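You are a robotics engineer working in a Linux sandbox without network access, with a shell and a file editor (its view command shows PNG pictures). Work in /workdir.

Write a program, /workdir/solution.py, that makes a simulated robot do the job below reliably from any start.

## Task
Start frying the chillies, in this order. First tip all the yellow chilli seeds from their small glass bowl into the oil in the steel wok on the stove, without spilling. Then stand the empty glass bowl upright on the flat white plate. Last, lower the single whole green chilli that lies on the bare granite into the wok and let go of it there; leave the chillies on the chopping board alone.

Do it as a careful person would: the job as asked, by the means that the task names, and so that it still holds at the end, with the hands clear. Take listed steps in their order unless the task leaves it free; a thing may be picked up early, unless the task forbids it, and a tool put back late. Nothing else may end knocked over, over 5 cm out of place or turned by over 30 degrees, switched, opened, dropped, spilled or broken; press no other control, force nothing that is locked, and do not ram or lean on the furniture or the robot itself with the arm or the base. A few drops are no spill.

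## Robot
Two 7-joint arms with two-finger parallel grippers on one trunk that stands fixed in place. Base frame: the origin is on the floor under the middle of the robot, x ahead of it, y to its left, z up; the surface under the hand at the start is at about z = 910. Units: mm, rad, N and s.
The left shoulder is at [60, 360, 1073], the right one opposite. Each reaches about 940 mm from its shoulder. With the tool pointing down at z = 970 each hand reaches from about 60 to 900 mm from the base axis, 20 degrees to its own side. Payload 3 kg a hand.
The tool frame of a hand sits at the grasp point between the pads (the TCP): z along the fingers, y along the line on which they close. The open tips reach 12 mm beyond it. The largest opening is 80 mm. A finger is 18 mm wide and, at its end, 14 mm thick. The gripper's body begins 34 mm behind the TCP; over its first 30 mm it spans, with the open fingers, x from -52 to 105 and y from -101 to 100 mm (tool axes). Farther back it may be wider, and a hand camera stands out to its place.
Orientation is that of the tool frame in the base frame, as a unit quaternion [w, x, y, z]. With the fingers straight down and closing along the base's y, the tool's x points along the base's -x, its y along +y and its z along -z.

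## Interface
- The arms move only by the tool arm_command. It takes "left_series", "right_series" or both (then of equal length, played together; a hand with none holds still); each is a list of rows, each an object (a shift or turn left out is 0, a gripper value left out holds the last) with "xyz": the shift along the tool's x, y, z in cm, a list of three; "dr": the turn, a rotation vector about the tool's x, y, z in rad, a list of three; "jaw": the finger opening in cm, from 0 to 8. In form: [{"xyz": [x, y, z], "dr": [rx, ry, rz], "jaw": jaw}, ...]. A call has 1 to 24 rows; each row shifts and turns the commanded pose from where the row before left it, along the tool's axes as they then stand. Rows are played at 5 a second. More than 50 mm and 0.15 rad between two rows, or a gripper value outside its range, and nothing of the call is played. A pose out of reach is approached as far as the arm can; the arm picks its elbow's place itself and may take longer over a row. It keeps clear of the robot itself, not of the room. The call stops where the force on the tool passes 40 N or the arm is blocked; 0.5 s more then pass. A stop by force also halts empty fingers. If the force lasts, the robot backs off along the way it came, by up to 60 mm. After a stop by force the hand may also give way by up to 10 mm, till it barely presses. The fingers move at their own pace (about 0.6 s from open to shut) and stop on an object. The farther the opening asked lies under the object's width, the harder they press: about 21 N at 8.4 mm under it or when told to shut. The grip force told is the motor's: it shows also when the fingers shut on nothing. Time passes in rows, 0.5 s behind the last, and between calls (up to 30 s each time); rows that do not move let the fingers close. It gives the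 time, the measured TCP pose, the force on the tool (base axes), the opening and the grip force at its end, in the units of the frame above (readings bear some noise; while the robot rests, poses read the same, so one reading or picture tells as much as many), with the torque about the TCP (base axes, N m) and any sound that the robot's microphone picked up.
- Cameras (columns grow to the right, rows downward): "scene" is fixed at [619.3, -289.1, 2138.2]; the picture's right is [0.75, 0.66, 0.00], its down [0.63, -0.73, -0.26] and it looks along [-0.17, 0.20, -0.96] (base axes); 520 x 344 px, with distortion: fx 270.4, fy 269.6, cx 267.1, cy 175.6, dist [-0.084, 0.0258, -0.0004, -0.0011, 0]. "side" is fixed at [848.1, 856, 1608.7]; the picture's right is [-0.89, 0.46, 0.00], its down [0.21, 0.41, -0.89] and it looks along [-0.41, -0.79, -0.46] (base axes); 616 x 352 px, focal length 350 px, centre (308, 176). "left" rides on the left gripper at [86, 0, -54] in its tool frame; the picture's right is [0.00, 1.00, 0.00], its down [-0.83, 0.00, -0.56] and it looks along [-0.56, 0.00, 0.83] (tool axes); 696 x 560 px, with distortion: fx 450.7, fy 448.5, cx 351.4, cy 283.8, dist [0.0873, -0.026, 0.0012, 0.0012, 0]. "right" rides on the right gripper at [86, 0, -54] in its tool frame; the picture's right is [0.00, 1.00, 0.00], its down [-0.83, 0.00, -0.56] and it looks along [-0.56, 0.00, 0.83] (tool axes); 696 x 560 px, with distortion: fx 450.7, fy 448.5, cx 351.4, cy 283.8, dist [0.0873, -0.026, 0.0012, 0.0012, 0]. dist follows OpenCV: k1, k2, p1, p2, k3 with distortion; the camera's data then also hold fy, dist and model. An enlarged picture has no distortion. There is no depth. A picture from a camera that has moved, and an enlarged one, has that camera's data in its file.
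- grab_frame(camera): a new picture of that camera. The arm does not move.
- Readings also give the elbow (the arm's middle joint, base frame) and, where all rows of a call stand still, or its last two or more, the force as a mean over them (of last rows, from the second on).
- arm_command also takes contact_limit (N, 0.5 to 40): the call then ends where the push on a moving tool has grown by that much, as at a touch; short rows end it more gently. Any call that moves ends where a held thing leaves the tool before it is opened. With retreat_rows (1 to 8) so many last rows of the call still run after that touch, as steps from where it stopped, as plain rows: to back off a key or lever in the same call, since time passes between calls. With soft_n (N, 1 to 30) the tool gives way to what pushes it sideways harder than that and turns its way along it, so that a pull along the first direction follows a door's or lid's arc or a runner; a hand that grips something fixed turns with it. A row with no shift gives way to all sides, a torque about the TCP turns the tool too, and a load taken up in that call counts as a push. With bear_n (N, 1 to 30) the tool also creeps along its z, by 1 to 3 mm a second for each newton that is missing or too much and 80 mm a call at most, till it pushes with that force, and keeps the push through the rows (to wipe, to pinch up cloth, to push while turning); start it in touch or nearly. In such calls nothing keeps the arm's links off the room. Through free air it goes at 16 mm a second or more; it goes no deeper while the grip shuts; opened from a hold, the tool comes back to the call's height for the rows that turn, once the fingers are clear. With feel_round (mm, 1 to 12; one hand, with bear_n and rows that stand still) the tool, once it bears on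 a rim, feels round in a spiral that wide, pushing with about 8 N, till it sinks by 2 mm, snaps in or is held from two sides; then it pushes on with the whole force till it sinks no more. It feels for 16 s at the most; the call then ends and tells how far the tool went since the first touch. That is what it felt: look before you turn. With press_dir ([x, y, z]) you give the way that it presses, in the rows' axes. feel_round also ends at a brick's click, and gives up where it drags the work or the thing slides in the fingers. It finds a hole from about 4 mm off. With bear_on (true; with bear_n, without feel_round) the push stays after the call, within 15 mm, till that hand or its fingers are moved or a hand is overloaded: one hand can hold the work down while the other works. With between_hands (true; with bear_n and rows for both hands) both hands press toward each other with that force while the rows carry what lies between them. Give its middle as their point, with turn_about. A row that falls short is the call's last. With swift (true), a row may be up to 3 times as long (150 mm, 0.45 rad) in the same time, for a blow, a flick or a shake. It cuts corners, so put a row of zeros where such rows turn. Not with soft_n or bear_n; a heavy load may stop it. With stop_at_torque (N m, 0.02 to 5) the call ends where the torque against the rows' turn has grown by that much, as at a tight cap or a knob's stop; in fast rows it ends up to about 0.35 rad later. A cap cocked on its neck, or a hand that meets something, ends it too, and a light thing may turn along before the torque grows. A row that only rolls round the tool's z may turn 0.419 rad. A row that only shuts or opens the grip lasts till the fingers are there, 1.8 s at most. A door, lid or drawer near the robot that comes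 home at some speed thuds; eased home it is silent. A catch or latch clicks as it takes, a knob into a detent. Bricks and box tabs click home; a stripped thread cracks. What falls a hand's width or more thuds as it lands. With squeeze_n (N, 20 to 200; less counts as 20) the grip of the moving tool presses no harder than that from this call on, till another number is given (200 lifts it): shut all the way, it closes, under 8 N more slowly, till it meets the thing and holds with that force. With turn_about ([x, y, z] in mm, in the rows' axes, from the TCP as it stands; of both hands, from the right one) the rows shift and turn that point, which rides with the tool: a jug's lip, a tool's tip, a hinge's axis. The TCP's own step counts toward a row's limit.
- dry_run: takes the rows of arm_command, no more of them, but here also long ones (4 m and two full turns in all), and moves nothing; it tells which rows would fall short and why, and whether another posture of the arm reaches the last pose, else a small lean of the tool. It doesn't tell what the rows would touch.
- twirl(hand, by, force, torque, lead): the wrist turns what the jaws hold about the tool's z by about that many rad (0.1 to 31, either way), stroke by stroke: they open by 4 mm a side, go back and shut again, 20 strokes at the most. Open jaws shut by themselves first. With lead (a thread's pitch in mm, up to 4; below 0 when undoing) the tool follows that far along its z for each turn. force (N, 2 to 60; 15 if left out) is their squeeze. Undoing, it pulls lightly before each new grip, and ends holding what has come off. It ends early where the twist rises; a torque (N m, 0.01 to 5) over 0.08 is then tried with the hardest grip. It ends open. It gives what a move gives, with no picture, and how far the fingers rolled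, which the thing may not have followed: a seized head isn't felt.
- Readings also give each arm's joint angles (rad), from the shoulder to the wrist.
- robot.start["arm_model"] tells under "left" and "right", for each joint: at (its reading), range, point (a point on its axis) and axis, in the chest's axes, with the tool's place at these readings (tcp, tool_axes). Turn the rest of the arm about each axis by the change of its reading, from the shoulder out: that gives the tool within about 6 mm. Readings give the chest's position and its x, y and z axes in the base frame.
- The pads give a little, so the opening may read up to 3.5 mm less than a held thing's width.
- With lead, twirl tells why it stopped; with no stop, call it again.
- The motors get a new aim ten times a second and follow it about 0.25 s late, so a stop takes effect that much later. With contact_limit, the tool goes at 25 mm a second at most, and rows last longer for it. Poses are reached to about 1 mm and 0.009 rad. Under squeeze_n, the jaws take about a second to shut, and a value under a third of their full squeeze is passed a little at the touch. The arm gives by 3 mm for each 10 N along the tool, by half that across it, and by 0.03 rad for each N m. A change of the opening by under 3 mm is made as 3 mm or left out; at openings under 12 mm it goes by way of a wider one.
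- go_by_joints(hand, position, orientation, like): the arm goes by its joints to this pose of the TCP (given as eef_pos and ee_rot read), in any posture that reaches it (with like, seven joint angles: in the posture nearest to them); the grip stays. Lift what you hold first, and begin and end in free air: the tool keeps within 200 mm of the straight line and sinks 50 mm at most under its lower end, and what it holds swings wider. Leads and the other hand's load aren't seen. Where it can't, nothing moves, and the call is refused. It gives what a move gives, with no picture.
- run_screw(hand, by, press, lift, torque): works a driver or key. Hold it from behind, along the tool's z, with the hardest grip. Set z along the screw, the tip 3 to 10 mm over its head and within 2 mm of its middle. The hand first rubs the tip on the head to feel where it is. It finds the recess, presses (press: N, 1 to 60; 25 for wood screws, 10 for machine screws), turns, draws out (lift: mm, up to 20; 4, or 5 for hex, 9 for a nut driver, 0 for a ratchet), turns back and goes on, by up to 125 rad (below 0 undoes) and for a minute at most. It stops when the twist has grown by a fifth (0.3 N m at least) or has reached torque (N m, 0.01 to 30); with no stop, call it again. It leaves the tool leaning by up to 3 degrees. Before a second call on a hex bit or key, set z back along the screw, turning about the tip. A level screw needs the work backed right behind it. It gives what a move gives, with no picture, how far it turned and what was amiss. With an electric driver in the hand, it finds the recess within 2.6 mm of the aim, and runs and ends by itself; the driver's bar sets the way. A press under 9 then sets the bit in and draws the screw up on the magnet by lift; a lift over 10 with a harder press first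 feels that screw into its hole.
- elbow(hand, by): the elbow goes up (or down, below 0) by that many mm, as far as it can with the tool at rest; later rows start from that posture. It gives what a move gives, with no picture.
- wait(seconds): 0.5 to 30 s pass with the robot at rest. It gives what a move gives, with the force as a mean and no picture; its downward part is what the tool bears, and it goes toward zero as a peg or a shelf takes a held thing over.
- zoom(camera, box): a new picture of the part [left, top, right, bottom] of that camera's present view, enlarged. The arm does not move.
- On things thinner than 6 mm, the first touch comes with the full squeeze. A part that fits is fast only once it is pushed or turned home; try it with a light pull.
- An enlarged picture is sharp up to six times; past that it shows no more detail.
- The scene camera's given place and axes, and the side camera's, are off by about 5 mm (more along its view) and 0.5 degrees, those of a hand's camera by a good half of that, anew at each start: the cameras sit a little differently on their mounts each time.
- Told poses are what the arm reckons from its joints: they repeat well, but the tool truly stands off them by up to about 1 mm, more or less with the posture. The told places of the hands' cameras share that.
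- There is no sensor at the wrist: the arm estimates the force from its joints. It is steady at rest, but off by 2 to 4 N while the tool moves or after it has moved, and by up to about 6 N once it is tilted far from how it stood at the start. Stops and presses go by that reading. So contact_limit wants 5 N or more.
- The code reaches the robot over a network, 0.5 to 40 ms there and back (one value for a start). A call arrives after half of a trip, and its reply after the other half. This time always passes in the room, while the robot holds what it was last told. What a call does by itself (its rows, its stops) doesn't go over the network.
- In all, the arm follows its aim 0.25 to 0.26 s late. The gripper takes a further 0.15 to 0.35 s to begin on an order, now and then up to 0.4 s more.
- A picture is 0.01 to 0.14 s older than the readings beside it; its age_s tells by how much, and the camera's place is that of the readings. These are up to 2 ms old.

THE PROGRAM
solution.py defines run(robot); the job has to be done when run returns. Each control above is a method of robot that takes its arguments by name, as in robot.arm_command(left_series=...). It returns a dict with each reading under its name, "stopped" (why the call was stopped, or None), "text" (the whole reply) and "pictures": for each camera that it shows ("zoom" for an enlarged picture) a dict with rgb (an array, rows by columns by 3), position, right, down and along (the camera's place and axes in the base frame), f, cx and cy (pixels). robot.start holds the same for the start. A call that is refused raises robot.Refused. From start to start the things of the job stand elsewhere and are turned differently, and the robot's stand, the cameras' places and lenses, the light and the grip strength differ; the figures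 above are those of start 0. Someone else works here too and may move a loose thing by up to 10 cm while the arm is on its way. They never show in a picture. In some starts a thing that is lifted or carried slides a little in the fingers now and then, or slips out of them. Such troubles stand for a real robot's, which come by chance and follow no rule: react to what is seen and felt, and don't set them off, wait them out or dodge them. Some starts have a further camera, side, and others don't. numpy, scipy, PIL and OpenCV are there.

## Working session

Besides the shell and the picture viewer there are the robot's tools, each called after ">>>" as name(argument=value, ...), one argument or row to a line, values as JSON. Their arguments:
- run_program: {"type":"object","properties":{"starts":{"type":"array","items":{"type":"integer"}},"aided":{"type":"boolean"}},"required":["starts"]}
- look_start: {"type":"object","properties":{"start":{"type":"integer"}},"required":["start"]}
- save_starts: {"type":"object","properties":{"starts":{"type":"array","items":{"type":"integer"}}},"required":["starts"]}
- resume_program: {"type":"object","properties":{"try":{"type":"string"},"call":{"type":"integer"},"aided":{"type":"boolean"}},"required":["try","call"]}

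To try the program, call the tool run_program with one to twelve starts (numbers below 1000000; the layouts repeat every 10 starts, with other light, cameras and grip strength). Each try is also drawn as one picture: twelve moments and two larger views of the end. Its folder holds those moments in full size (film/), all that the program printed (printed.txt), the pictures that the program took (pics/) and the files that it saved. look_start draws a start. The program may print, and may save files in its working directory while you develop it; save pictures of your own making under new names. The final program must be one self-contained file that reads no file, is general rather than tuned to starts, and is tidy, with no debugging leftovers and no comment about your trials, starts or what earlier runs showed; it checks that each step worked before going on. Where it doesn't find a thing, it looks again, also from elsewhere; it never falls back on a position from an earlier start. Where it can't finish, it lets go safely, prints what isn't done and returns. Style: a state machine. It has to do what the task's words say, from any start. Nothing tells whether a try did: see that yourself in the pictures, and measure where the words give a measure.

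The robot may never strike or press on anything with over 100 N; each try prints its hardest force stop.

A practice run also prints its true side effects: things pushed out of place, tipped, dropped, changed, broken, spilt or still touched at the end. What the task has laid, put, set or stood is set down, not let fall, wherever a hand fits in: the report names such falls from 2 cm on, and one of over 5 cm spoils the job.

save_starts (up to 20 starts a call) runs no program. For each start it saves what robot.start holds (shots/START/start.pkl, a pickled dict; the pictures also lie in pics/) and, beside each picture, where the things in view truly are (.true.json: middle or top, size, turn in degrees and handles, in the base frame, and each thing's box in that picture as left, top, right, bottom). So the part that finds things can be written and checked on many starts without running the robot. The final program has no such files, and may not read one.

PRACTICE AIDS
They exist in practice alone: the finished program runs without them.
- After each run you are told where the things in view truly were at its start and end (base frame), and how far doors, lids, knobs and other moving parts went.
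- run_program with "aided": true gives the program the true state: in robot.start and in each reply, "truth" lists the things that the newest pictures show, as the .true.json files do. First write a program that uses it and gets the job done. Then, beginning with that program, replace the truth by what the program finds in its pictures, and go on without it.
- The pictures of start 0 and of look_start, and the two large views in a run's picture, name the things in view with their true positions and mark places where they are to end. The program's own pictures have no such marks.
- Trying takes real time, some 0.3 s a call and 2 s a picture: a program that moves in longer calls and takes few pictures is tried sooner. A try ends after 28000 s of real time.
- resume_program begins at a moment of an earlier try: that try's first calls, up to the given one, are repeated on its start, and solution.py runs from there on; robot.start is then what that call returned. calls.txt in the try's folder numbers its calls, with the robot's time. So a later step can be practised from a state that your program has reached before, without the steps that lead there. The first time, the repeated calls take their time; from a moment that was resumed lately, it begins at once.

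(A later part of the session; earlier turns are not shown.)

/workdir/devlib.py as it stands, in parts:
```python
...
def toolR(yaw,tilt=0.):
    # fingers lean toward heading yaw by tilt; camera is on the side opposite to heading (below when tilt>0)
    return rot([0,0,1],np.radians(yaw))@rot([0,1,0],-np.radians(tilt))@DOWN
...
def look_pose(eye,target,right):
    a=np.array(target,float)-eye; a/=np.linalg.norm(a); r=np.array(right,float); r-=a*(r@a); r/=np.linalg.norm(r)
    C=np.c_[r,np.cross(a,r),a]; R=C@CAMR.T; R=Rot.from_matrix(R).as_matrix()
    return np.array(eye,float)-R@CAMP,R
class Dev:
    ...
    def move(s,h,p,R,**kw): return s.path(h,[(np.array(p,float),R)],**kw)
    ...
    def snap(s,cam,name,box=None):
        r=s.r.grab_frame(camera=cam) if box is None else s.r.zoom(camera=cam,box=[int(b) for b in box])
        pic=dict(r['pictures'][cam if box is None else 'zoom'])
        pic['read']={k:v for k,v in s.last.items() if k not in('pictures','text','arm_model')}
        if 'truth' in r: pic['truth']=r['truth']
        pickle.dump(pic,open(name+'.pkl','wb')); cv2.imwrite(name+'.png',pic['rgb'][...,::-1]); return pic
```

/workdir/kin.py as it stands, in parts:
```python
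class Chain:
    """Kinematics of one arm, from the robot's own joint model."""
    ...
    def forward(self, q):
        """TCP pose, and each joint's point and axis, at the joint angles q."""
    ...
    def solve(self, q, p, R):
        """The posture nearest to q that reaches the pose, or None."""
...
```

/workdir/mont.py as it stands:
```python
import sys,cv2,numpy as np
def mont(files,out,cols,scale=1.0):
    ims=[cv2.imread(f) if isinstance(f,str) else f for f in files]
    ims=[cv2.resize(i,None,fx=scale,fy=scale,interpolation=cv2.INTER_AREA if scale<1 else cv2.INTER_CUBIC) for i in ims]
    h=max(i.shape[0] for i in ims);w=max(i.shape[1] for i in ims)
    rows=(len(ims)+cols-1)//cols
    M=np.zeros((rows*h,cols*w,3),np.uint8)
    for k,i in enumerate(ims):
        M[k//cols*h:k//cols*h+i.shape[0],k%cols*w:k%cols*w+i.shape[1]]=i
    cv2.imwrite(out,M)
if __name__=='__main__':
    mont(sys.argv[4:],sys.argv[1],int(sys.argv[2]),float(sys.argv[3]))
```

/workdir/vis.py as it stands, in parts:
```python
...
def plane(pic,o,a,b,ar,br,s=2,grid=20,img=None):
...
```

```bash
cd /workdir; cat > e4.py <<'E'
def unit(v): return v/np.linalg.norm(v,axis=-1,keepdims=True)
def hd(a): return np.array([np.cos(np.radians(a)),np.sin(np.radians(a)),0])
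def track(c,q,p1,R1):
    p,R,_,_=c.forward(q)
    rv=Rot.from_matrix(R.T@R1).as_rotvec(); n=int(max(np.linalg.norm(p1-p)/40,np.linalg.norm(rv)/.12))+1
    for i in range(1,n+1):
        q=c.solve(q,p+(p1-p)*i/n,R@Rot.from_rotvec(rv*i/n).as_matrix())
        if q is None or q[3]<.6 or (np.minimum(q-c.low,c.high-q)<.08).any(): return None
    return q
def view(d,c,h,eye,target,yaw,name):
    sh=c.points[0]
    for back in range(0,300,30):
        e=eye-back*unit((eye-sh)*[1,1,0])
        for dy in (0,-20,20,-40,40):
            p,R=look_pose(e,target,hd(yaw+dy+90))
            if track(c,np.array(d.last[h+'_joint angles']),p,R) is not None:
                print(name,back,dy); d.move(h,p,R,step=48,turn=.145); return d.snap(h,name)
    print('no view',name)
def run(robot):
    d=Dev(robot); T={t['name']:t for t in robot.start['truth']}
    b=np.array(T['chilli seed bowl']['centre']); w=np.array(T['steel kadai']['centre']); c=np.array(T['chilli']['centre']); pl=np.array(T['serving plate']['centre'])
    cl,cr=Chain(robot.start,'left'),Chain(robot.start,'right')
    view(d,cr,'right',w+[-170,60,370],w,0,'w0')
    view(d,cr,'right',w+[-140,-140,370],w,20,'w1')
    d.move('right',[300,-480,1400],toolR(20)); d.snap('right','w2')
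    g=b*[1,1,0]+[0,0,910]
    out=np.degrees(np.arctan2(b[1]-360,b[0]-60))
    view(d,cl,'left',np.array([330,250,1450.]),[480,250,910],0,'o0')
    for k,(az,r,yaw) in enumerate([(180,220,-10),(110,190,-50),(50,140,-100),(0,0,-130),(-50,140,-160),(-110,190,-130)]):
        view(d,cl,'left',g+r*hd(out+az)+[0,0,420],g,out+yaw,'m%d'%k)
E
cat devlib.py kin.py e4.py > solution.py
```

```text
(no output)
```

>>> run_program(
  starts=[3,9,8,4],
  aided=true,
)

```text
start 3: the program ran to its end; ended at 20 s after 20 calls; force stops 0; side effects: none; picture: runs/005_start3/film.png
truly, at the start (base frame, mm): chilli seed bowl middle [801.0, 54.0, 929.0], turned -63.0 degrees; steel kadai middle [622.0, -210.0, 1076.0], turned -89.0 degrees; serving plate middle [366.0, 382.0, 920.0], turned -2.0 degrees; chilli middle [402.0, 198.0, 920.0], turned 63.0 degrees
truly, at the end (base frame, mm): chilli seed bowl middle [801.0, 54.0, 929.0], turned -63.0 degrees; steel kadai middle [622.0, -210.0, 1076.0], turned -89.0 degrees; serving plate middle [366.0, 382.0, 920.0], turned -2.0 degrees; chilli middle [402.0, 198.0, 920.0], turned 63.0 degrees; steel skimmer middle [558.0, -265.0, 1103.0], turned -142.0 degrees; large burner head middle [622.0, -210.0, 1008.0], turned -15.0 degrees; pan support middle [622.0, -210.0, 1012.0], turned -43.0 degrees; medium burner head middle [879.0, -197.0, 1008.0], turned -90.0 degrees; pan support middle [879.0, -197.0, 1012.0], turned -40.0 degrees; igniter button middle [490.0, -157.0, 951.0], slid to -0.0 (shut 0.0, open 6.0); salt pot lid middle [775.0, 165.0, 984.0], turned -90.0 degrees; front left burner knob middle [472.0, -222.0, 954.0], turned to 0.0 degrees (shut 0.0, open 170.0); tea strainer middle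 [1001.0, 54.0, 1433.0], turned 180.0 degrees; salt pot middle [775.0, 165.0, 941.0], turned -82.0 degrees; gas stove middle [755.0, -361.0, 958.0], turned -90.0 degrees; slotted spoon middle [990.0, 166.0, 1367.0], turned 173.0 degrees
truly, parts that move: igniter button slides from 0 (shut) to 6 (open) mm: -0 at the start, -0 to -0 on the way, -0 at the end; front left burner knob turns from 0 (shut) to 170 (open) degrees: 0 at the start, 0 to 0 on the way, 0 at the end; back left burner knob turns from 0 (shut) to 170 (open) degrees: 0 at the start, 0 to 0 on the way, 0 at the end
w0 0 0
right t 1.7 at [ 527.6 -163.4 1378.7] err [-0.   0.1 -0.9] 0.4 F [-1.3, 0.0, 0.2] w 80.1 0.0 q [0.422, 0.216, -0.005, 0.925, -0.047, 2.204, 0.463] pics []
w1 0 0
right t 3.3 at [ 546.9 -307.1 1383.4] err [-0.8 -0.7  1.4] 0.46 F [0.4, -0.1, 0.8] w 80.1 0.2 q [0.154, 0.115, -0.124, 1.063, 0.152, 2.15, -0.346] pics []
right t 5.5 at [ 300.7 -480.2 1399.5] err [ 0.7 -0.2 -0.5] 0.41 F [1.7, 0.7, 1.2] w 80.1 0.1 q [0.072, -0.719, -0.243, 1.81, -0.176, 2.028, -0.548] pics []
o0 0 0
left t 6.8 at [ 393.5  250.6 1371.7] err [-0.9  0.6  0.2] 0.28 F [-0.2, 0.9, -0.5] w 80.1 0.0 q [0.258, -0.29, -0.003, 1.553, 0.101, 2.187, 0.304] pics []
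m0 0 -20
left t 9.5 at [ 660.2   91.8 1263.9] err [-0.1 -0.1 -0.7] 0.35 F [0.8, 1.2, 0.5] w 80.1 0.0 q [0.433, 0.529, 0.136, 0.819, -0.33, 1.887, -0.339] pics []
m1 30 -40
left t 12.5 at [ 768.9  173.2 1262.5] err [-0.4 -1.1  1.2] 0.37 F [0.5, 2.1, -1.0] w 80.1 0.1 q [0.202, 0.616, 0.23, 0.752, -0.351, 1.602, -1.525] pics []
m2 90 -40
left t 14.6 at [ 791.7  111.  1245.7] err [ 0.  -0.5  0.2] 0.45 F [0.1, 2.1, -1.3] w 80.1 0.0 q [0.11, 0.499, 0.375, 1.105, -0.389, 1.134, -2.283] pics []
m3 0 0
left t 15.8 at [ 764.    34.  1237.2] err [-0.6 -1.   0.1] 0.44 F [-1.6, 1.9, -1.9] w 80.1 0.1 q [0.403, 0.621, 0.264, 0.901, -0.677, 1.368, -2.014] pics []
m4 60 0
left t 17.2 at [ 752.8  -25.2 1239.2] err [ 0.7  0.8 -0.1] 0.43 F [-1.4, 2.2, -2.2] w 80.1 0.1 q [0.428, 0.621, 0.328, 0.944, -0.75, 1.255, -2.491] pics []
m5 0 0
left t 19.7 at [ 665.4  -74.1 1228.6] err [ 0.2  1.3 -0.7] 0.21 F [-1.3, 2.6, -2.5] w 80.1 0.0 q [0.73, 0.532, 0.173, 1.154, -1.1, 1.461, -1.663] pics []

start 9: the program ran to its end; ended at 18 s after 20 calls; force stops 0; side effects: none; picture: runs/005_start9/film.png
truly, at the start (base frame, mm): chilli seed bowl middle [693.0, 56.0, 929.0], turned 167.0 degrees; steel kadai middle [622.0, -160.0, 1076.0], turned -89.0 degrees; serving plate middle [428.0, 372.0, 920.0], turned 125.0 degrees; chilli middle [492.0, 136.0, 920.0], turned -88.0 degrees; steel skimmer middle [558.0, -215.0, 1103.0], turned -142.0 degrees; large burner head middle [622.0, -160.0, 1008.0], turned -15.0 degrees; pan support middle [622.0, -160.0, 1012.0], turned -43.0 degrees; front left burner knob middle [472.0, -172.0, 954.0], turned to 0.0 degrees (shut 0.0, open 170.0)
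truly, at the end (base frame, mm): chilli seed bowl middle [693.0, 56.0, 929.0], turned 167.0 degrees; steel kadai middle [622.0, -160.0, 1076.0], turned -89.0 degrees; serving plate middle [428.0, 372.0, 920.0], turned 125.0 degrees; chilli middle [492.0, 136.0, 920.0], turned -88.0 degrees; steel skimmer middle [558.0, -215.0, 1103.0], turned -142.0 degrees; large burner head middle [622.0, -160.0, 1008.0], turned -15.0 degrees; pan support middle [622.0, -160.0, 1012.0], turned -43.0 degrees; igniter button middle [490.0, -107.0, 951.0], slid to -0.0 (shut 0.0, open 6.0); front left burner knob middle [472.0, -172.0, 954.0], turned to 0.0 degrees (shut 0.0, open 170.0); back left burner knob middle [472.0, -305.0, 954.0], turned to 0.0 degrees (shut 0.0, open 170.0); medium burner head middle [879.0, -147.0, 1008.0], turned -90.0 degrees; pan support middle [879.0, -147.0, 1012.0], turned -40.0 degrees; gas stove middle [755.0, -311.0, 958.0], turned -90.0 degrees; salt pot lid middle [775.0, 215.0, 984.0], turned -90.0 degrees
truly, parts that move: front left burner knob turns from 0 (shut) to 170 (open) degrees: 0 at the start, 0 to 0 on the way, 0 at the end; igniter button slides from 0 (shut) to 6 (open) mm: -0 at the start, -0 to -0 on the way, -0 at the end; back left burner knob turns from 0 (shut) to 170 (open) degrees: 0 at the start, 0 to 0 on the way, 0 at the end
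w0 0 0
right t 1.5 at [ 528.2 -112.5 1378.8] err [ 0.6  1.  -0.8] 0.12 F [0.8, 1.6, -1.0] w 80.2 0.0 q [0.342, 0.393, 0.288, 0.66, -0.148, 2.307, 0.602] pics []
w1 0 0
right t 3.1 at [ 546.5 -256.6 1382.8] err [-1.2 -0.2  0.8] 0.44 F [0.5, -0.6, 0.6] w 80.2 0.0 q [-0.033, 0.134, 0.202, 1.044, 0.131, 2.136, -0.223] pics []
right t 5.5 at [ 298.3 -479.5 1400.8] err [-1.7  0.5  0.8] 0.38 F [0.7, 0.6, 0.2] w 80.2 0.0 q [-0.195, -0.688, -0.126, 1.81, -0.089, 2.018, -0.674] pics []
o0 0 0
left t 7.0 at [ 394.   250.9 1371.6] err [-0.4  0.9  0.1] 0.32 F [0.2, 0.2, 2.2] w 80.2 0.0 q [0.452, -0.295, -0.15, 1.553, 0.072, 2.182, 0.347] pics []
m0 0 0
left t 8.8 at [ 562.5  110.9 1265.5] err [-0.7 -0.4 -1. ] 0.4 F [-0.4, -0.4, 2.5] w 80.2 0.0 q [0.541, 0.115, -0.052, 1.401, -0.08, 1.74, -0.105] pics []
m1 0 -20
left t 11.1 at [ 704.6  170.9 1262.8] err [0.3 1.1 0.5] 0.38 F [0.7, 0.1, 1.9] w 80.2 0.1 q [0.347, 0.572, -0.014, 0.745, -0.159, 1.862, -1.381] pics []
m2 0 -40
left t 13.6 at [ 756.5   91.6 1254.5] err [ 0.5 -0.4 -0.2] 0.9 F [0.1, -0.4, 0.1] w 80.2 0.1 q [0.314, 0.576, 0.166, 0.855, -0.243, 1.466, -2.421] pics []
m3 0 0
left t 14.9 at [ 654.9   40.2 1236.8] err [-0.7  1.1 -0.3] 0.33 F [-0.4, -0.6, -0.1] w 80.2 0.0 q [0.48, 0.171, 0.148, 1.56, -0.585, 1.15, -1.923] pics []
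m4 0 0
left t 16.6 at [ 680.2  -47.7 1247.3] err [ 0.3 -0.5  0.8] 0.59 F [-0.8, -0.2, 0.7] w 80.2 0.0 q [0.548, 0.492, 0.23, 1.061, -0.613, 1.379, -2.559] pics []
m5 0 0
left t 18.4 at [ 550.6  -65.3 1228.2] err [ 0.5  0.3 -1.1] 0.52 F [-1.2, -1.9, 1.4] w 80.2 0.0 q [0.794, 0.199, 0.199, 1.621, -1.07, 1.429, -1.517] pics []

start 8: the program ran to its end; ended at 19 s after 20 calls; force stops 0; side effects: none; picture: runs/005_start8/film.png
truly, at the start (base frame, mm): chilli seed bowl middle [626.0, 64.0, 929.0], turned -139.0 degrees; steel kadai middle [672.0, -160.0, 1076.0], turned -89.0 degrees; serving plate middle [494.0, 396.0, 920.0], turned -139.0 degrees; chilli middle [486.0, 137.0, 920.0], turned 139.0 degrees; steel skimmer middle [608.0, -215.0, 1103.0], turned -142.0 degrees
truly, at the end (base frame, mm): chilli seed bowl middle [626.0, 64.0, 929.0], turned -139.0 degrees; steel kadai middle [672.0, -160.0, 1076.0], turned -89.0 degrees; serving plate middle [494.0, 396.0, 920.0], turned -139.0 degrees; chilli middle [486.0, 137.0, 920.0], turned 139.0 degrees; steel skimmer middle [608.0, -215.0, 1103.0], turned -142.0 degrees; igniter button middle [540.0, -107.0, 951.0], slid to -0.0 (shut 0.0, open 6.0); front left burner knob middle [522.0, -172.0, 954.0], turned to 0.0 degrees (shut 0.0, open 170.0); large burner head middle [672.0, -160.0, 1008.0], turned -15.0 degrees; pan support middle [672.0, -160.0, 1012.0], turned -43.0 degrees; back left burner knob middle [522.0, -305.0, 954.0], turned to 0.0 degrees (shut 0.0, open 170.0)
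truly, parts that move: front left burner knob turns from 0 (shut) to 170 (open) degrees: 0 at the start, 0 to 0 on the way, 0 at the end; igniter button slides from 0 (shut) to 6 (open) mm: -0 at the start, -0 to -0 on the way, -0 at the end; back left burner knob turns from 0 (shut) to 170 (open) degrees: 0 at the start, 0 to 0 on the way, 0 at the end
w0 0 -40
right t 1.7 at [ 569.3 -137.4 1379.2] err [ 0.3  0.1 -0.3] 0.14 F [0.5, 2.4, -2.1] w 80.1 0.1 q [0.141, 0.141, 0.213, 1.1, 0.19, 1.871, 1.035] pics []
w1 0 20
right t 4.3 at [ 591.1 -245.8 1383.6] err [ 0.4 -0.1  0.2] 0.37 F [1.3, 4.7, 0.3] w 80.1 0.0 q [0.051, 0.321, 0.265, 0.773, -0.108, 2.164, -0.473] pics []
right t 6.9 at [ 298.6 -478.1 1400.3] err [-1.4  1.9  0.3] 0.24 F [1.4, 3.2, -1.0] w 80.1 0.1 q [-0.223, -0.691, -0.11, 1.817, -0.08, 2.011, -0.688] pics []
o0 0 0
left t 8.1 at [ 393.4  249.3 1372. ] err [-1.  -0.7  0.5] 0.2 F [-0.2, -0.8, -0.7] w 80.1 0.1 q [0.22, -0.288, 0.03, 1.55, 0.103, 2.19, 0.293] pics []
m0 0 0
left t 9.6 at [ 498.8  124.4 1266.1] err [ 0.7  0.7 -0.4] 0.2 F [-1.4, 2.4, -1.1] w 80.1 0.1 q [0.356, -0.101, 0.161, 1.663, -0.068, 1.691, -0.105] pics []
m1 0 0
left t 11.6 at [ 654.5  178.2 1261.3] err [ 0.3  0.7 -0.1] 0.39 F [-0.7, 1.0, -1.2] w 80.1 0.1 q [0.269, 0.492, 0.117, 0.85, -0.162, 2.007, -1.094] pics []
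m2 0 -20
left t 13.9 at [ 695.1   85.1 1253.5] err [-0.3 -0.2 -1.2] 0.18 F [-2.2, 1.8, 1.4] w 80.1 0.1 q [0.309, 0.447, 0.271, 1.035, -0.389, 1.587, -2.073] pics []
m3 0 0
left t 15.3 at [ 587.2   49.1 1238.5] err [-0.9  0.7  1.4] 0.13 F [-1.5, 0.2, -0.3] w 80.1 0.1 q [0.333, -0.031, 0.325, 1.806, -0.562, 1.11, -1.901] pics []
m4 0 0
left t 16.9 at [ 609.7  -39.  1246.7] err [ 0.3 -0.3  0.2] 0.45 F [-2.0, 1.9, -0.9] w 80.1 0.1 q [0.41, 0.234, 0.4, 1.449, -0.618, 1.274, -2.477] pics []
m5 0 0
left t 18.8 at [ 479.6  -53.5 1229.3] err [ 0.5 -0.8 -0. ] 0.32 F [-0.6, 1.3, 0.5] w 80.1 0.0 q [0.593, 0.035, 0.478, 1.822, -1.035, 1.452, -1.463] pics []

start 4: the program ran to its end; ended at 17 s after 20 calls; force stops 0; side effects: none; picture: runs/005_start4/film.png
truly, at the start (base frame, mm): chilli seed bowl middle [518.0, 190.0, 929.0], turned 104.0 degrees; steel kadai middle [622.0, -210.0, 1076.0], turned -89.0 degrees; serving plate middle [349.0, 431.0, 920.0], turned 93.0 degrees; chilli middle [345.0, 62.0, 920.0], turned -7.0 degrees; steel skimmer middle [558.0, -265.0, 1103.0], turned -142.0 degrees
truly, at the end (base frame, mm): chilli seed bowl middle [518.0, 190.0, 929.0], turned 104.0 degrees; steel kadai middle [622.0, -210.0, 1076.0], turned -89.0 degrees; serving plate middle [349.0, 431.0, 920.0], turned 93.0 degrees; chilli middle [345.0, 62.0, 920.0], turned -7.0 degrees; igniter button middle [490.0, -157.0, 951.0], slid to -0.0 (shut 0.0, open 6.0); steel skimmer middle [558.0, -265.0, 1103.0], turned -142.0 degrees; front left burner knob middle [472.0, -222.0, 954.0], turned to 0.0 degrees (shut 0.0, open 170.0); pan support middle [622.0, -210.0, 1012.0], turned -43.0 degrees
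truly, parts that move: igniter button slides from 0 (shut) to 6 (open) mm: -0 at the start, -0 to -0 on the way, -0 at the end; front left burner knob turns from 0 (shut) to 170 (open) degrees: 0 at the start, 0 to 0 on the way, 0 at the end; back left burner knob turns from 0 (shut) to 170 (open) degrees: 0 at the start, 0 to 0 on the way, 0 at the end
w0 0 0
right t 1.6 at [ 528.5 -164.  1378.6] err [ 0.9 -0.5 -1. ] 0.23 F [0.5, -0.6, -0.9] w 80.0 0.1 q [0.344, 0.22, 0.098, 0.922, -0.07, 2.206, 0.48] pics []
w1 0 0
right t 3.2 at [ 547.4 -305.  1383.1] err [-0.3  1.4  1.1] 0.27 F [1.3, -0.4, -0.3] w 80.0 0.1 q [0.072, 0.126, -0.026, 1.049, 0.141, 2.161, -0.342] pics []
right t 5.4 at [ 299.6 -480.  1400.5] err [-0.4  0.   0.5] 0.44 F [0.2, -0.9, -0.1] w 80.0 0.2 q [-0.051, -0.707, -0.19, 1.815, -0.138, 2.012, -0.607] pics []
o0 0 0
left t 6.6 at [ 393.   249.8 1372.2] err [-1.4 -0.2  0.7] 0.34 F [-1.4, -0.6, 1.2] w 80.0 0.1 q [0.211, -0.286, 0.035, 1.548, 0.106, 2.192, 0.286] pics []
m0 0 0
left t 7.9 at [ 384.9  233.  1265.1] err [ 1.3 -0.1 -1.4] 0.44 F [0.3, -0.8, 1.1] w 80.0 0.0 q [0.321, -0.557, 0.072, 2.093, -0.049, 1.717, -0.11] pics []
m1 0 0
left t 9.7 at [ 531.   306.4 1262.6] err [-0.6  0.2  1.2] 0.56 F [-0.7, -0.5, 0.8] w 80.0 0.0 q [0.36, -0.122, -0.18, 1.684, -0.126, 1.773, -1.126] pics []
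m2 0 0
left t 11.7 at [ 595.2  210.5 1253.2] err [ 1.  -0.2 -0. ] 0.49 F [0.3, 0.2, 0.8] w 80.0 0.1 q [0.463, 0.047, -0.066, 1.553, -0.33, 1.637, -1.782] pics []
m3 0 0
left t 13.3 at [ 481.8  169.5 1235.6] err [-0.6 -0.2 -1.5] 0.7 F [0.2, -1.4, -0.6] w 80.0 0.1 q [0.592, -0.485, 0.014, 2.264, -0.588, 1.141, -1.829] pics []
m4 0 0
left t 14.9 at [ 515.1   86.5 1246.9] err [0.7 0.4 0.4] 0.31 F [-0.5, -0.6, 0.4] w 80.0 0.1 q [0.702, -0.241, 0.0, 1.99, -0.541, 1.216, -2.407] pics []
m5 0 0
left t 16.6 at [ 386.6   56.3 1230.1] err [-0.3  0.6  0.8] 0.23 F [0.3, -1.3, -0.6] w 80.0 0.2 q [0.684, -0.361, 0.387, 2.203, -0.864, 1.496, -1.424] pics []
```

```bash
cd /workdir; cat > p1.py <<'E'
from vis import *
from scipy.optimize import least_squares
from scipy import ndimage
import itertools
def unit(v): return v/np.linalg.norm(v,axis=-1,keepdims=True)
class View:
    def __init__(s,pic,mount=np.zeros(6)):
        s.pic=pic; s.rgb=np.ascontiguousarray(pic['rgb'])
        axes=Rot.from_matrix(np.c_[pic['right'],pic['down'],pic['along']]).as_matrix()
        s.eye=pic['position']+axes@mount[:3]; s.axes=axes@Rot.from_rotvec(mount[3:]).as_matrix()
        s.K=np.array([[pic['f'],0,pic['cx']],[0,pic.get('fy',pic['f']),pic['cy']],[0,0,1]]); s.dist=np.array(pic.get('dist',np.zeros(5)),float)
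    def project(s,P):
        L=(np.asarray(P,float)-s.eye)@s.axes
        z=np.maximum(L[...,2],1e-3); x,y=L[...,0]/z,L[...,1]/z
        k1,k2,p1,p2,k3=s.dist; r2=np.minimum(x*x+y*y,2.); g=1+r2*(k1+r2*(k2+r2*k3))
        u=x*g+2*p1*x*y+p2*(r2+2*x*x); v=y*g+p1*(r2+2*y*y)+2*p2*x*y
        return np.stack([u*s.K[0,0]+s.K[0,2],v*s.K[1,1]+s.K[1,2]],-1)
    def cast(s,uv,z):
        n=cv2.undistortPoints(np.asarray(uv,float).reshape(-1,1,2),s.K,s.dist).reshape(-1,2)
        d=np.c_[n,np.ones(len(n))]@s.axes.T
        return s.eye+d*((z-s.eye[2])/d[:,2])[:,None]
    def free(s):
        h,w=s.rgb.shape[:2]; m=np.ones((h,w),np.uint8)
        for sx in(-1,1):
            cv2.fillPoly(m,[np.array([[350+sx*a,b] for a,b in[(150,400),(310,400),(360,450),(360,570),(150,570)]])],0)
        return m
    def ortho(s,c,half,cell,z,img=None):
        t=np.arange(-half,half+cell/2,cell); X,Y=np.meshgrid(c[0]+t,c[1]+t)
        uv=s.project(np.stack([X,Y,np.full_like(X,z)],-1)).astype('f4')
        return cv2.remap(s.rgb if img is None else img,uv[...,0],uv[...,1],cv2.INTER_LINEAR,borderMode=cv2.BORDER_REPLICATE),cv2.remap(s.free(),uv[...,0],uv[...,1],cv2.INTER_NEAREST)>0
def calibrate(pics,c,level=910.):
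    views=[View(p) for p in pics]; half,cell=240,1.
    flat=[]
    for v in views:
        im,ok=v.ortho(c,half,cell,level); g=cv2.cvtColor(im,cv2.COLOR_RGB2GRAY).astype('f4')
        flat.append((cv2.GaussianBlur(g,(0,0),1)-cv2.GaussianBlur(g,(0,0),4),cv2.erode(ok.astype('u1'),np.ones((71,71)))))
    pairs=[]
    for i,j in itertools.combinations(range(len(views)),2):
        A,B=[],[]
        for y in range(40,2*half-40,32):
            for x in range(40,2*half-40,32):
                if not(flat[i][1][y,x] and flat[j][1][y,x]): continue
                sc=cv2.matchTemplate(flat[j][0][y-35:y+36,x-35:x+36],flat[i][0][y-15:y+16,x-15:x+16],cv2.TM_CCOEFF_NORMED)
                _,m,_,(u,v)=cv2.minMaxLoc(sc)
                if m<.6 or min(u,v)<1 or max(u,v)>39: continue
                du=(sc[v,u-1]-sc[v,u+1])/(2*(sc[v,u-1]+sc[v,u+1]-2*m)); dv=(sc[v-1,u]-sc[v+1,u])/(2*(sc[v-1,u]+sc[v+1,u]-2*m))
                A.append([c[0]-half+x,c[1]-half+y,level]); B.append([c[0]-half+x+u+du-20,c[1]-half+y+v+dv-20,level])
        if A: pairs.append((i,j,views[i].project(A),views[j].project(B)))
    sig=np.array([3,3,3,.005,.005,.005,10])
    def res(x):
        vs=[View(p,x[:6]*sig[:6]) for p in pics]; z=level+x[6]*sig[6]
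        return np.concatenate([(vs[i].cast(a,z)-vs[j].cast(b,z))[:,:2].ravel() for i,j,a,b in pairs]+[x])
    x=least_squares(res,np.zeros(7),loss='soft_l1',f_scale=1.).x
    f=least_squares(res,x,loss='cauchy',f_scale=.7)
    print(len(f.fun)//2,'med before',np.median(abs(res(np.zeros(7)))).round(2),'after',np.median(abs(f.fun)).round(2),(f.x*sig).round(4))
    return (f.x*sig)[:6],level+f.x[6]*sig[6]
if __name__=='__main__':
  from mont import mont
  ims=[]
  for n in (3,9,8,4):
    pics=[L(f'runs/005_start{n}/m{k}.pkl') for k in range(6)]
    b=np.array([t for t in pics[0]['truth'] if 'seed' in t['name']][0]['centre'])
    t=time.time(); m,z=calibrate(pics,b); calibrate(pics[::2],b); print(time.time()-t)
    if n in(3,9): ims+=[View(p,m).ortho(b,300,2,z)[0][...,::-1] for p in pics]
  mont(ims,'v/a.png',6)
E
python3 p1.py
```

```text
1295 med before 4.12 after 0.4 [ 3.6037e+00  2.5985e+00  4.8439e+00  3.0000e-04  3.5000e-03 -3.3000e-03
 -2.1930e-01]
273 med before 6.89 after 0.27 [ 3.3510e+00  2.4859e+00  7.1874e+00 -5.0000e-04  4.1000e-03 -5.1000e-03
  3.2840e-01]
0.7275192737579346
829 med before 3.1 after 0.65 [ 5.99900e-01  4.65160e+00 -1.21431e+01  1.10000e-03 -4.70000e-03
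 -1.13000e-02  1.61780e+00]
163 med before 4.87 after 0.32 [ 1.46810e+00  2.36820e+00 -1.79851e+01 -1.50000e-03 -7.30000e-03
  1.80000e-03 -1.13570e+00]
1.1454622745513916
993 med before 1.02 after 0.49 [ 3.9160e-01  1.5299e+00  3.7026e+00  1.8000e-03 -3.6000e-03 -6.5000e-03
 -3.8170e-01]
171 med before 1.5 after 0.2 [ 2.12160e+00  6.66000e-01 -1.44751e+01  2.90000e-03 -6.30000e-03
  1.24000e-02 -3.68220e+00]
0.799586296081543
1524 med before 0.57 after 0.2 [ 1.4330e+00 -1.7476e+00  1.6255e+00 -1.7000e-03 -3.2000e-03 -9.2000e-03
 -8.0920e-01]
306 med before 0.61 after 0.13 [ 1.6368e+00 -7.6850e-01  1.3550e-01 -2.0000e-04 -3.9000e-03 -4.4000e-03
 -3.9820e-01]
1.173011064529419
```

View /workdir/v/a.png

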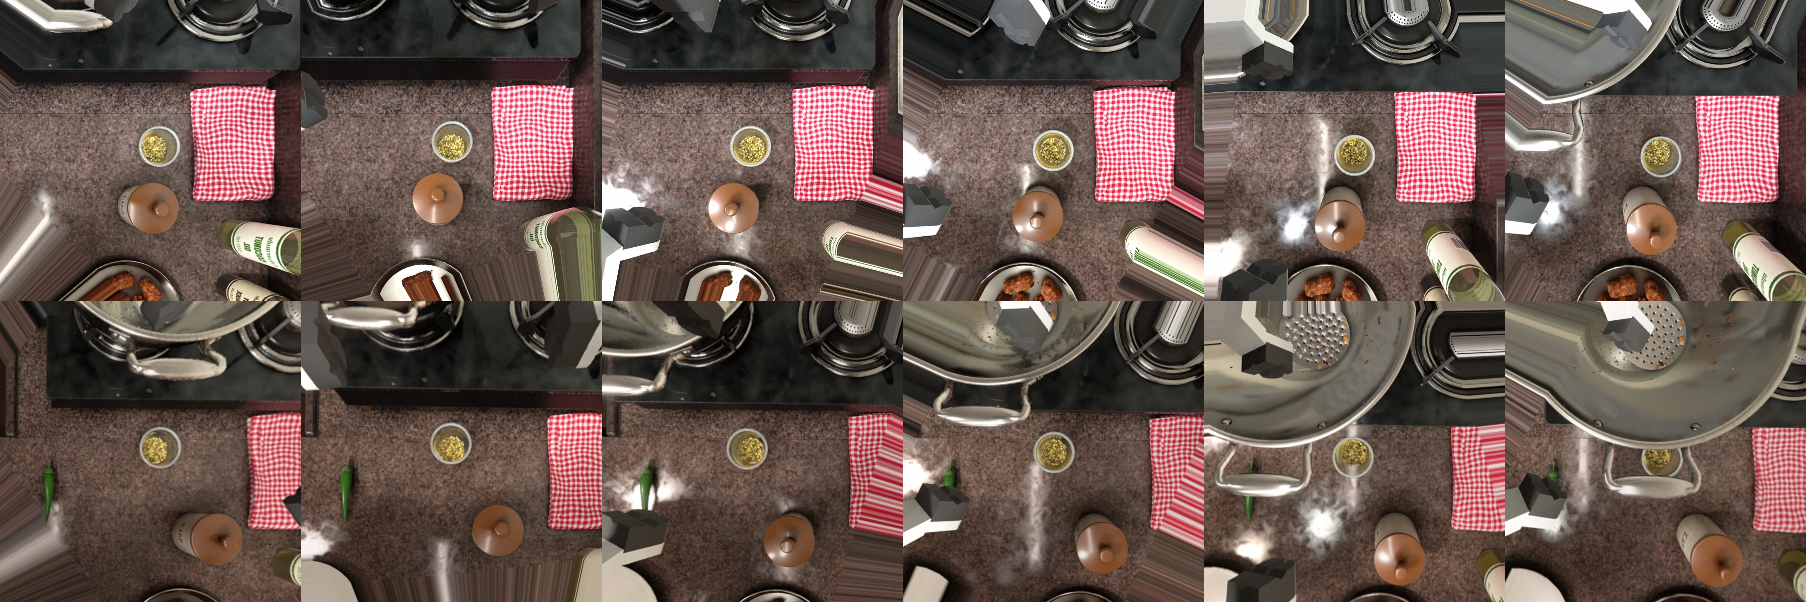

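```bash
cd /workdir; cat > p2.py <<'E'
from p1 import *
def detail(im,cell):
    g=cv2.cvtColor(im,cv2.COLOR_RGB2GRAY).astype('f4')
    return cv2.GaussianBlur(g,(0,0),1/cell)-cv2.GaussianBlur(g,(0,0),4/cell)
def matches(views,c,level):
    half=240; flat=[]
    for v in views:
        im,ok=v.ortho(c,half,1.,level); flat.append((detail(im,1.),cv2.erode(ok.astype('u1'),np.ones((71,71)))))
    pairs=[]
    for i,j in itertools.combinations(range(len(views)),2):
        A,B=[],[]
        for y in range(40,2*half-40,32):
            for x in range(40,2*half-40,32):
                if not(flat[i][1][y,x] and flat[j][1][y,x]): continue
                sc=cv2.matchTemplate(flat[j][0][y-35:y+36,x-35:x+36],flat[i][0][y-15:y+16,x-15:x+16],cv2.TM_CCOEFF_NORMED)
                _,m,_,(u,v)=cv2.minMaxLoc(sc)
                if m<.5 or min(u,v)<1 or max(u,v)>39: continue
                rest=sc.copy(); cv2.circle(rest,(u,v),5,0,-1)
                if rest.max()>.7*m: continue
                du=(sc[v,u-1]-sc[v,u+1])/(2*(sc[v,u-1]+sc[v,u+1]-2*m)); dv=(sc[v-1,u]-sc[v+1,u])/(2*(sc[v-1,u]+sc[v+1,u]-2*m))
                A.append([c[0]-half+x,c[1]-half+y,level]); B.append([c[0]-half+x+u+du-20,c[1]-half+y+v+dv-20,level])
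        if A: pairs.append((i,j,views[i].project(A),views[j].project(B)))
    return pairs
def calibrate(pics,c,level=910.):
    pairs=matches([View(p) for p in pics],c,level); n=len(pics)
    ms=np.array([3,3,3,.005,.005,.005]); vs=np.array([.6,.6,.6,.001,.001,.001])
    def build(x): return [View(p,x[1:7]*ms+x[7+6*k:13+6*k]*vs) for k,p in enumerate(pics)],level+x[0]*5
    def res(x,k):
        V,z=build(x)
        r=np.concatenate([(V[j].project(V[i].cast(a,z))-b).ravel() for i,j,a,b in pairs])
        return np.r_[k*np.sign(r)*np.sqrt(np.log1p((r/k)**2)),x]
    x=np.zeros(7+6*n)
    for k in (8,2,.7): f=least_squares(res,x,args=(k,),max_nfev=15); x=f.x
    V,z=build(x)
    print(len(f.fun)//2,'med',np.median(abs(f.fun)).round(2),'mount',(x[1:7]*ms*[1,1,1,1e3,1e3,1e3]).round(1),round(z,1),'slack',abs(x[7:]).max().round(1))
    return V,z,x[1:7]*ms
def finger_mid(pics):
    E=[]
    for p in pics:
        g=cv2.GaussianBlur(np.log(p['rgb'].mean(2).astype('f4')+10),(0,0),1.2)
        E.append(np.hypot(cv2.Sobel(g,-1,1,0),cv2.Sobel(g,-1,0,1)))
    return np.sort(E,0)[len(E)//3]
HALF,CELL=360,2.
def surfaces(views,c,level):
    """per view: height of the first surface on each ray (indexed by its foot on the counter), inf if unknown"""
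    flat=[]
    for v in views:
        im,ok=v.ortho(c,HALF,CELL/2,level); f=im.astype('f4')
        f=np.log(f.mean(2)+12); f=cv2.GaussianBlur(f,(0,0),1.)-cv2.GaussianBlur(f,(0,0),5)
        flat.append((np.ascontiguousarray(f[::2,::2]),ok[::2,::2].astype('f4')))
    N=flat[0][0].shape[0]; org=np.array(c[:2])-HALF
    heights=np.r_[np.arange(-3,100,3.),np.arange(102,240,3.)]
    box=lambda a: cv2.blur(a,(7,7))
    out=[]
    for i,v in enumerate(views):
        a=flat[i][0]; va=box(a*a)+1e-4; S=[]
        for h in heights:
            sc=[]
            for j,w in enumerate(views):
                if j==i: continue
                si,sj=1-h/(v.eye[2]-level),1-h/(w.eye[2]-level)
                ci,cj=(v.eye[:2]-org)/CELL,(w.eye[:2]-org)/CELL
                t=cj+(ci*(1-si)-cj)/sj; M=np.array([[si/sj,0,t[0]],[0,si/sj,t[1]]])
                b,ok=[cv2.warpAffine(x,M,(N,N),flags=cv2.INTER_LINEAR|cv2.WARP_INVERSE_MAP) for x in flat[j]]
                sc.append(box(a*b)/np.sqrt(va*(box(b*b)+1e-4))*(ok>.99))
            sc=np.sort(sc,0); S.append(cv2.blur(sc[-3:].mean(0),(3,3)))
        S=np.array(S); k=S.argmax(0); best=S.max(0)
        rival=np.where(heights[:,None,None]>heights[k]+12,S,0).max(0)
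        out.append((heights[k],best,rival,flat[i][1]>0))
    return out
if __name__=='__main__':
  from mont import mont
  ims=[]
  for n in (3,9,8,4):
    pics=[L(f'runs/005_start{n}/m{k}.pkl') for k in range(6)]
    b=np.array([t for t in pics[0]['truth'] if 'seed' in t['name']][0]['centre'])
    t=time.time(); V,z,m=calibrate(pics,b); calibrate(pics[::2],b); print(time.time()-t)
    S=surfaces(V,b,z); print(time.time()-t); pickle.dump((V,z,b,S),open(f'v/s{n}.pkl','wb'))
    for h,best,rival,ok in S:
        im=cv2.applyColorMap(np.clip(h+15,0,255).astype('u1'),cv2.COLORMAP_TURBO); im[~(ok&(best>.55)&(best-rival>.1))]=0; ims.append(im)
  mont(ims,'v/a.png',6,.85)
E
python3 p2.py
```

```text
757 med 0.06 mount [ 3.2  1.5  1.3 -1.6  4.7 -2.4] 909.4 slack 0.5
169 med 0.07 mount [ 3.4  1.5  0.9 -2.   3.9 -1.1] 909.8 slack 0.6
2.671769142150879
14.486460208892822
708 med 0.08 mount [-1.2  4.2 -3.4 -0.1 -1.8  0.2] 910.6 slack 1.8
154 med 0.09 mount [-0.9  3.  -1.4  0.5 -2.6  0.3] 907.7 slack 1.6
3.3949639797210693
9.210845470428467
911 med 0.07 mount [-1.1  1.6 -0.2  1.7 -0.7 -2. ] 909.4 slack 1.1
170 med 0.08 mount [-0.1  0.8 -0.7  2.1 -2.3 -0.2] 907.6 slack 0.7
1.1744139194488525
7.044338941574097
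1424 med 0.04 mount [ 1.6 -0.8  0.6 -0.5 -4.1 -5.8] 909.8 slack 0.8
302 med 0.05 mount [ 1.6 -0.2  0.1 -0.1 -4.4 -4. ] 910.9 slack 0.7
1.050572156906128
6.503077507019043
```

View /workdir/v/a.png

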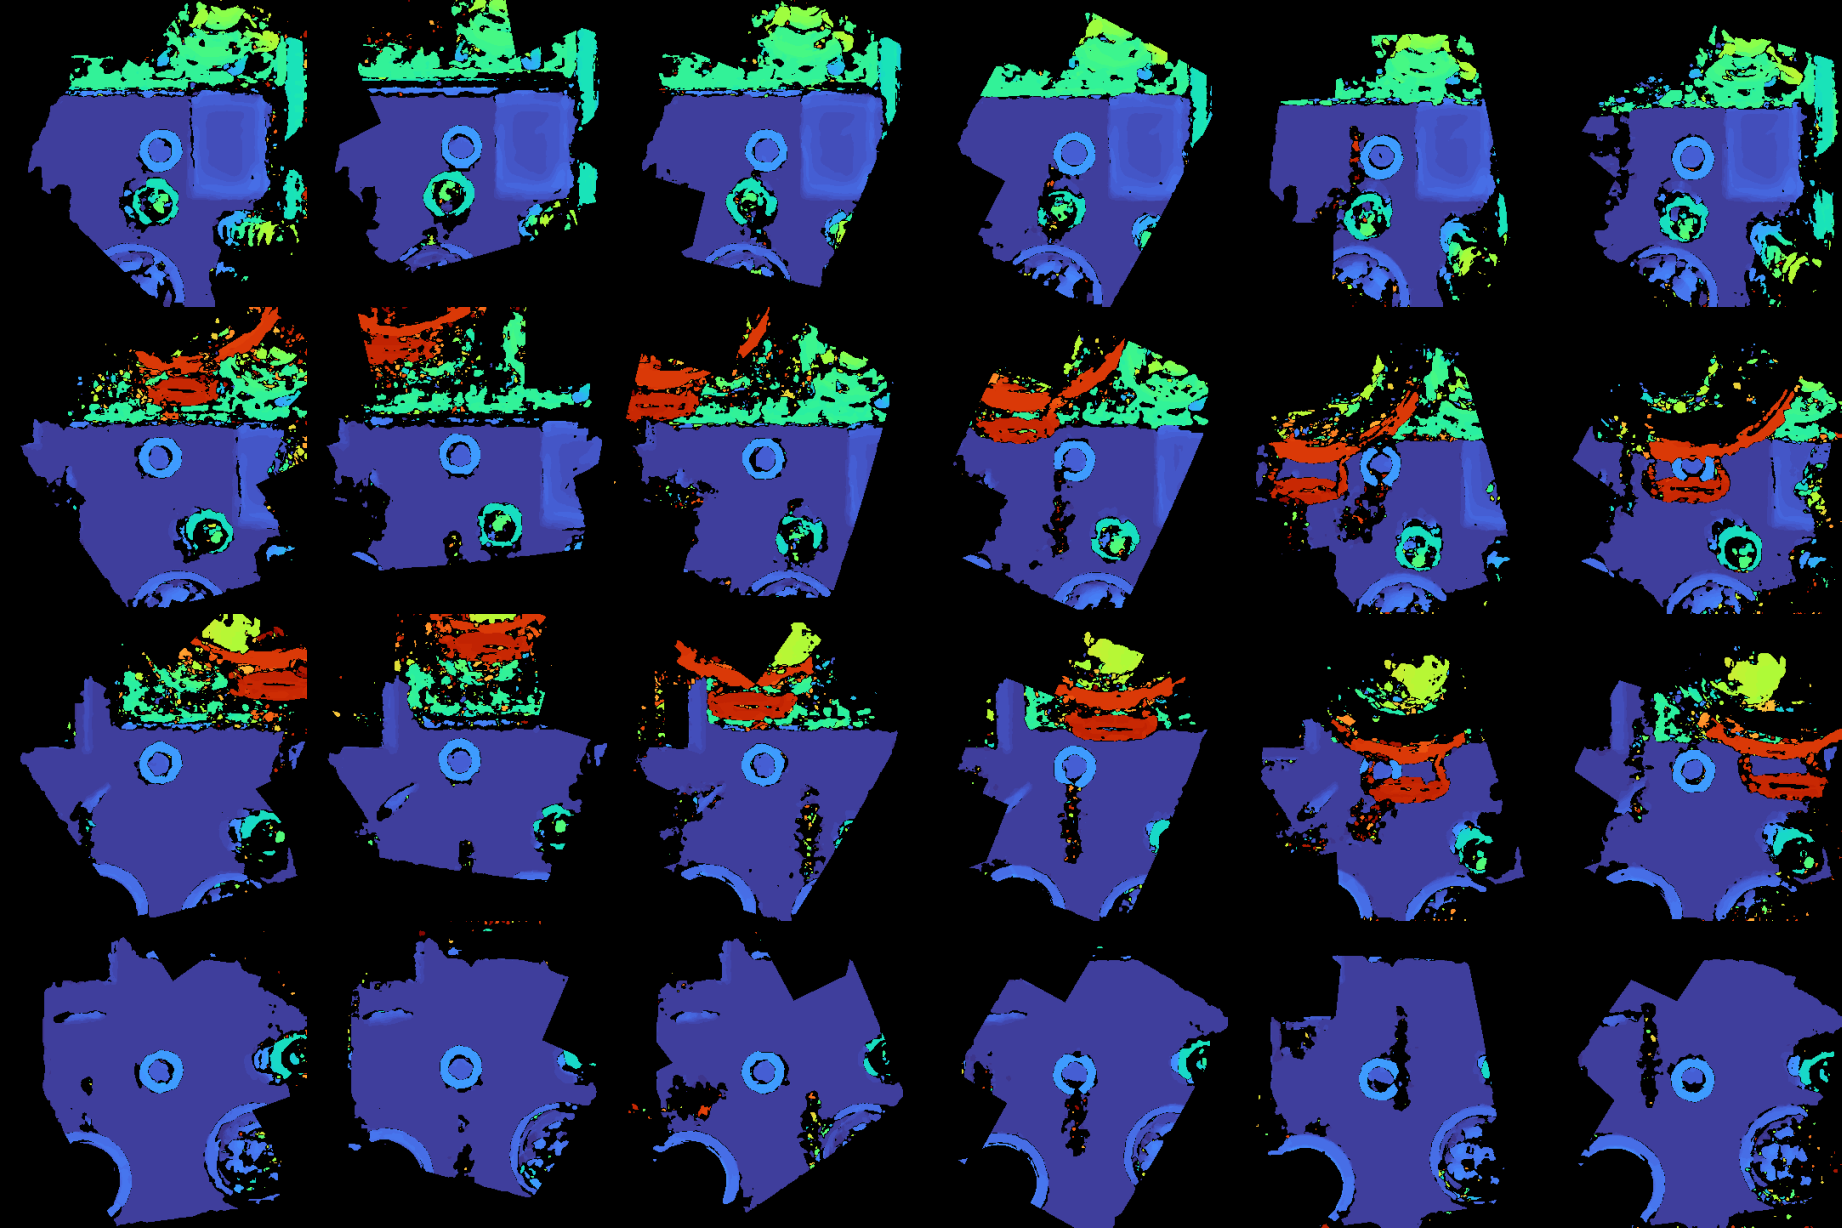

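```bash
cd /workdir; cat > p3.py <<'E'
from p2 import *
from mont import mont
ims=[]
for n in (9,8):
    V,z,b,S=L(f'v/s{n}.pkl'); w=np.array([t for t in V[0].pic['truth'] if 'kadai' in t['name']][0]['centre'])
    P=[]
    for v,(h,best,rival,ok) in zip(V,S):
        ok=ok&(best>.7)&(best-rival>.1); yy,xx=np.nonzero(ok); foot=np.c_[xx,yy]*CELL+b[:2]-HALF; hh=h[ok]
        P.append(np.c_[v.eye[:2]+(foot-v.eye[:2])*(1-hh/(v.eye[2]-z))[:,None],hh+z])
    P=np.vstack(P); r=np.hypot(*(P[:,:2]-w[:2]).T)
    for r0 in list(range(0,70,10))+list(range(135,200,5)):
        m=(r>=r0)&(r<r0+5)&(P[:,2]>(1080 if r0>100 else 1010))
        if m.any(): print(n,r0,m.sum(),np.percentile(P[m,2],[10,50,90]).round())
    m=(P[:,2]>985)&(P[:,2]<1000)&(r>160)&(P[:,1]<w[1]+200); print('stove edge',np.percentile(P[m,1]-w[1],[95,99]),np.median(P[m,2]))
# skimmer in its own vertical plane
for f in ('runs/005_start9/w0.pkl','runs/005_start9/w2.pkl','runs/005_start9/w1.pkl'):
    p=L(f); a=np.radians(-142+.0); ims.append(plane(p,[622,-160,1100],[np.cos(a),np.sin(a),0],[0,0,-1],(-90,290),(-110,100),2.4,20))
ims.append(plane(L('runs/005_start9/w0.pkl'),[622,-160,1112],[1,0,0],[0,1,0],(-190,190),(-160,50),2.4,20))
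mont(ims,'v/a.png',2)
E
python3 p3.py
```

```text
9 135 1830 [1112. 1115. 1115.]
9 140 1838 [1115. 1115. 1115.]
9 145 4008 [1115. 1115. 1115.]
9 150 2469 [1115. 1115. 1115.]
9 155 232 [1115. 1115. 1118.]
9 160 13 [1082. 1106. 1113.]
9 165 261 [1118. 1124. 1124.]
9 170 1360 [1124. 1124. 1127.]
9 175 2117 [1124. 1124. 1124.]
9 180 935 [1121. 1124. 1124.]
9 185 1907 [1121. 1124. 1127.]
9 190 1344 [1124. 1124. 1127.]
9 195 287 [1124. 1124. 1124.]
stove edge [149.09281367 154.49185381] 991.5522176111522
8 10 41 [1032. 1032. 1035.]
8 20 252 [1032. 1032. 1035.]
8 30 486 [1029. 1029. 1035.]
8 40 738 [1029. 1029. 1038.]
8 50 674 [1023. 1026. 1029.]
8 60 671 [1026. 1026. 1029.]
8 135 2226 [1113. 1113. 1113.]
8 140 3204 [1113. 1113. 1113.]
8 145 2848 [1113. 1113. 1113.]
8 150 690 [1113. 1113. 1113.]
8 155 19 [1110. 1110. 1110.]
8 160 11 [1110. 1122. 1131.]
8 165 761 [1122. 1125. 1125.]
8 170 1893 [1122. 1125. 1125.]
8 175 2256 [1122. 1122. 1125.]
8 180 1483 [1122. 1122. 1125.]
8 185 2805 [1119. 1122. 1125.]
8 190 1311 [1119. 1122. 1125.]
8 195 152 [1113. 1122. 1122.]
stove edge [152.33124954 155.94676676] 990.3989761271288
```

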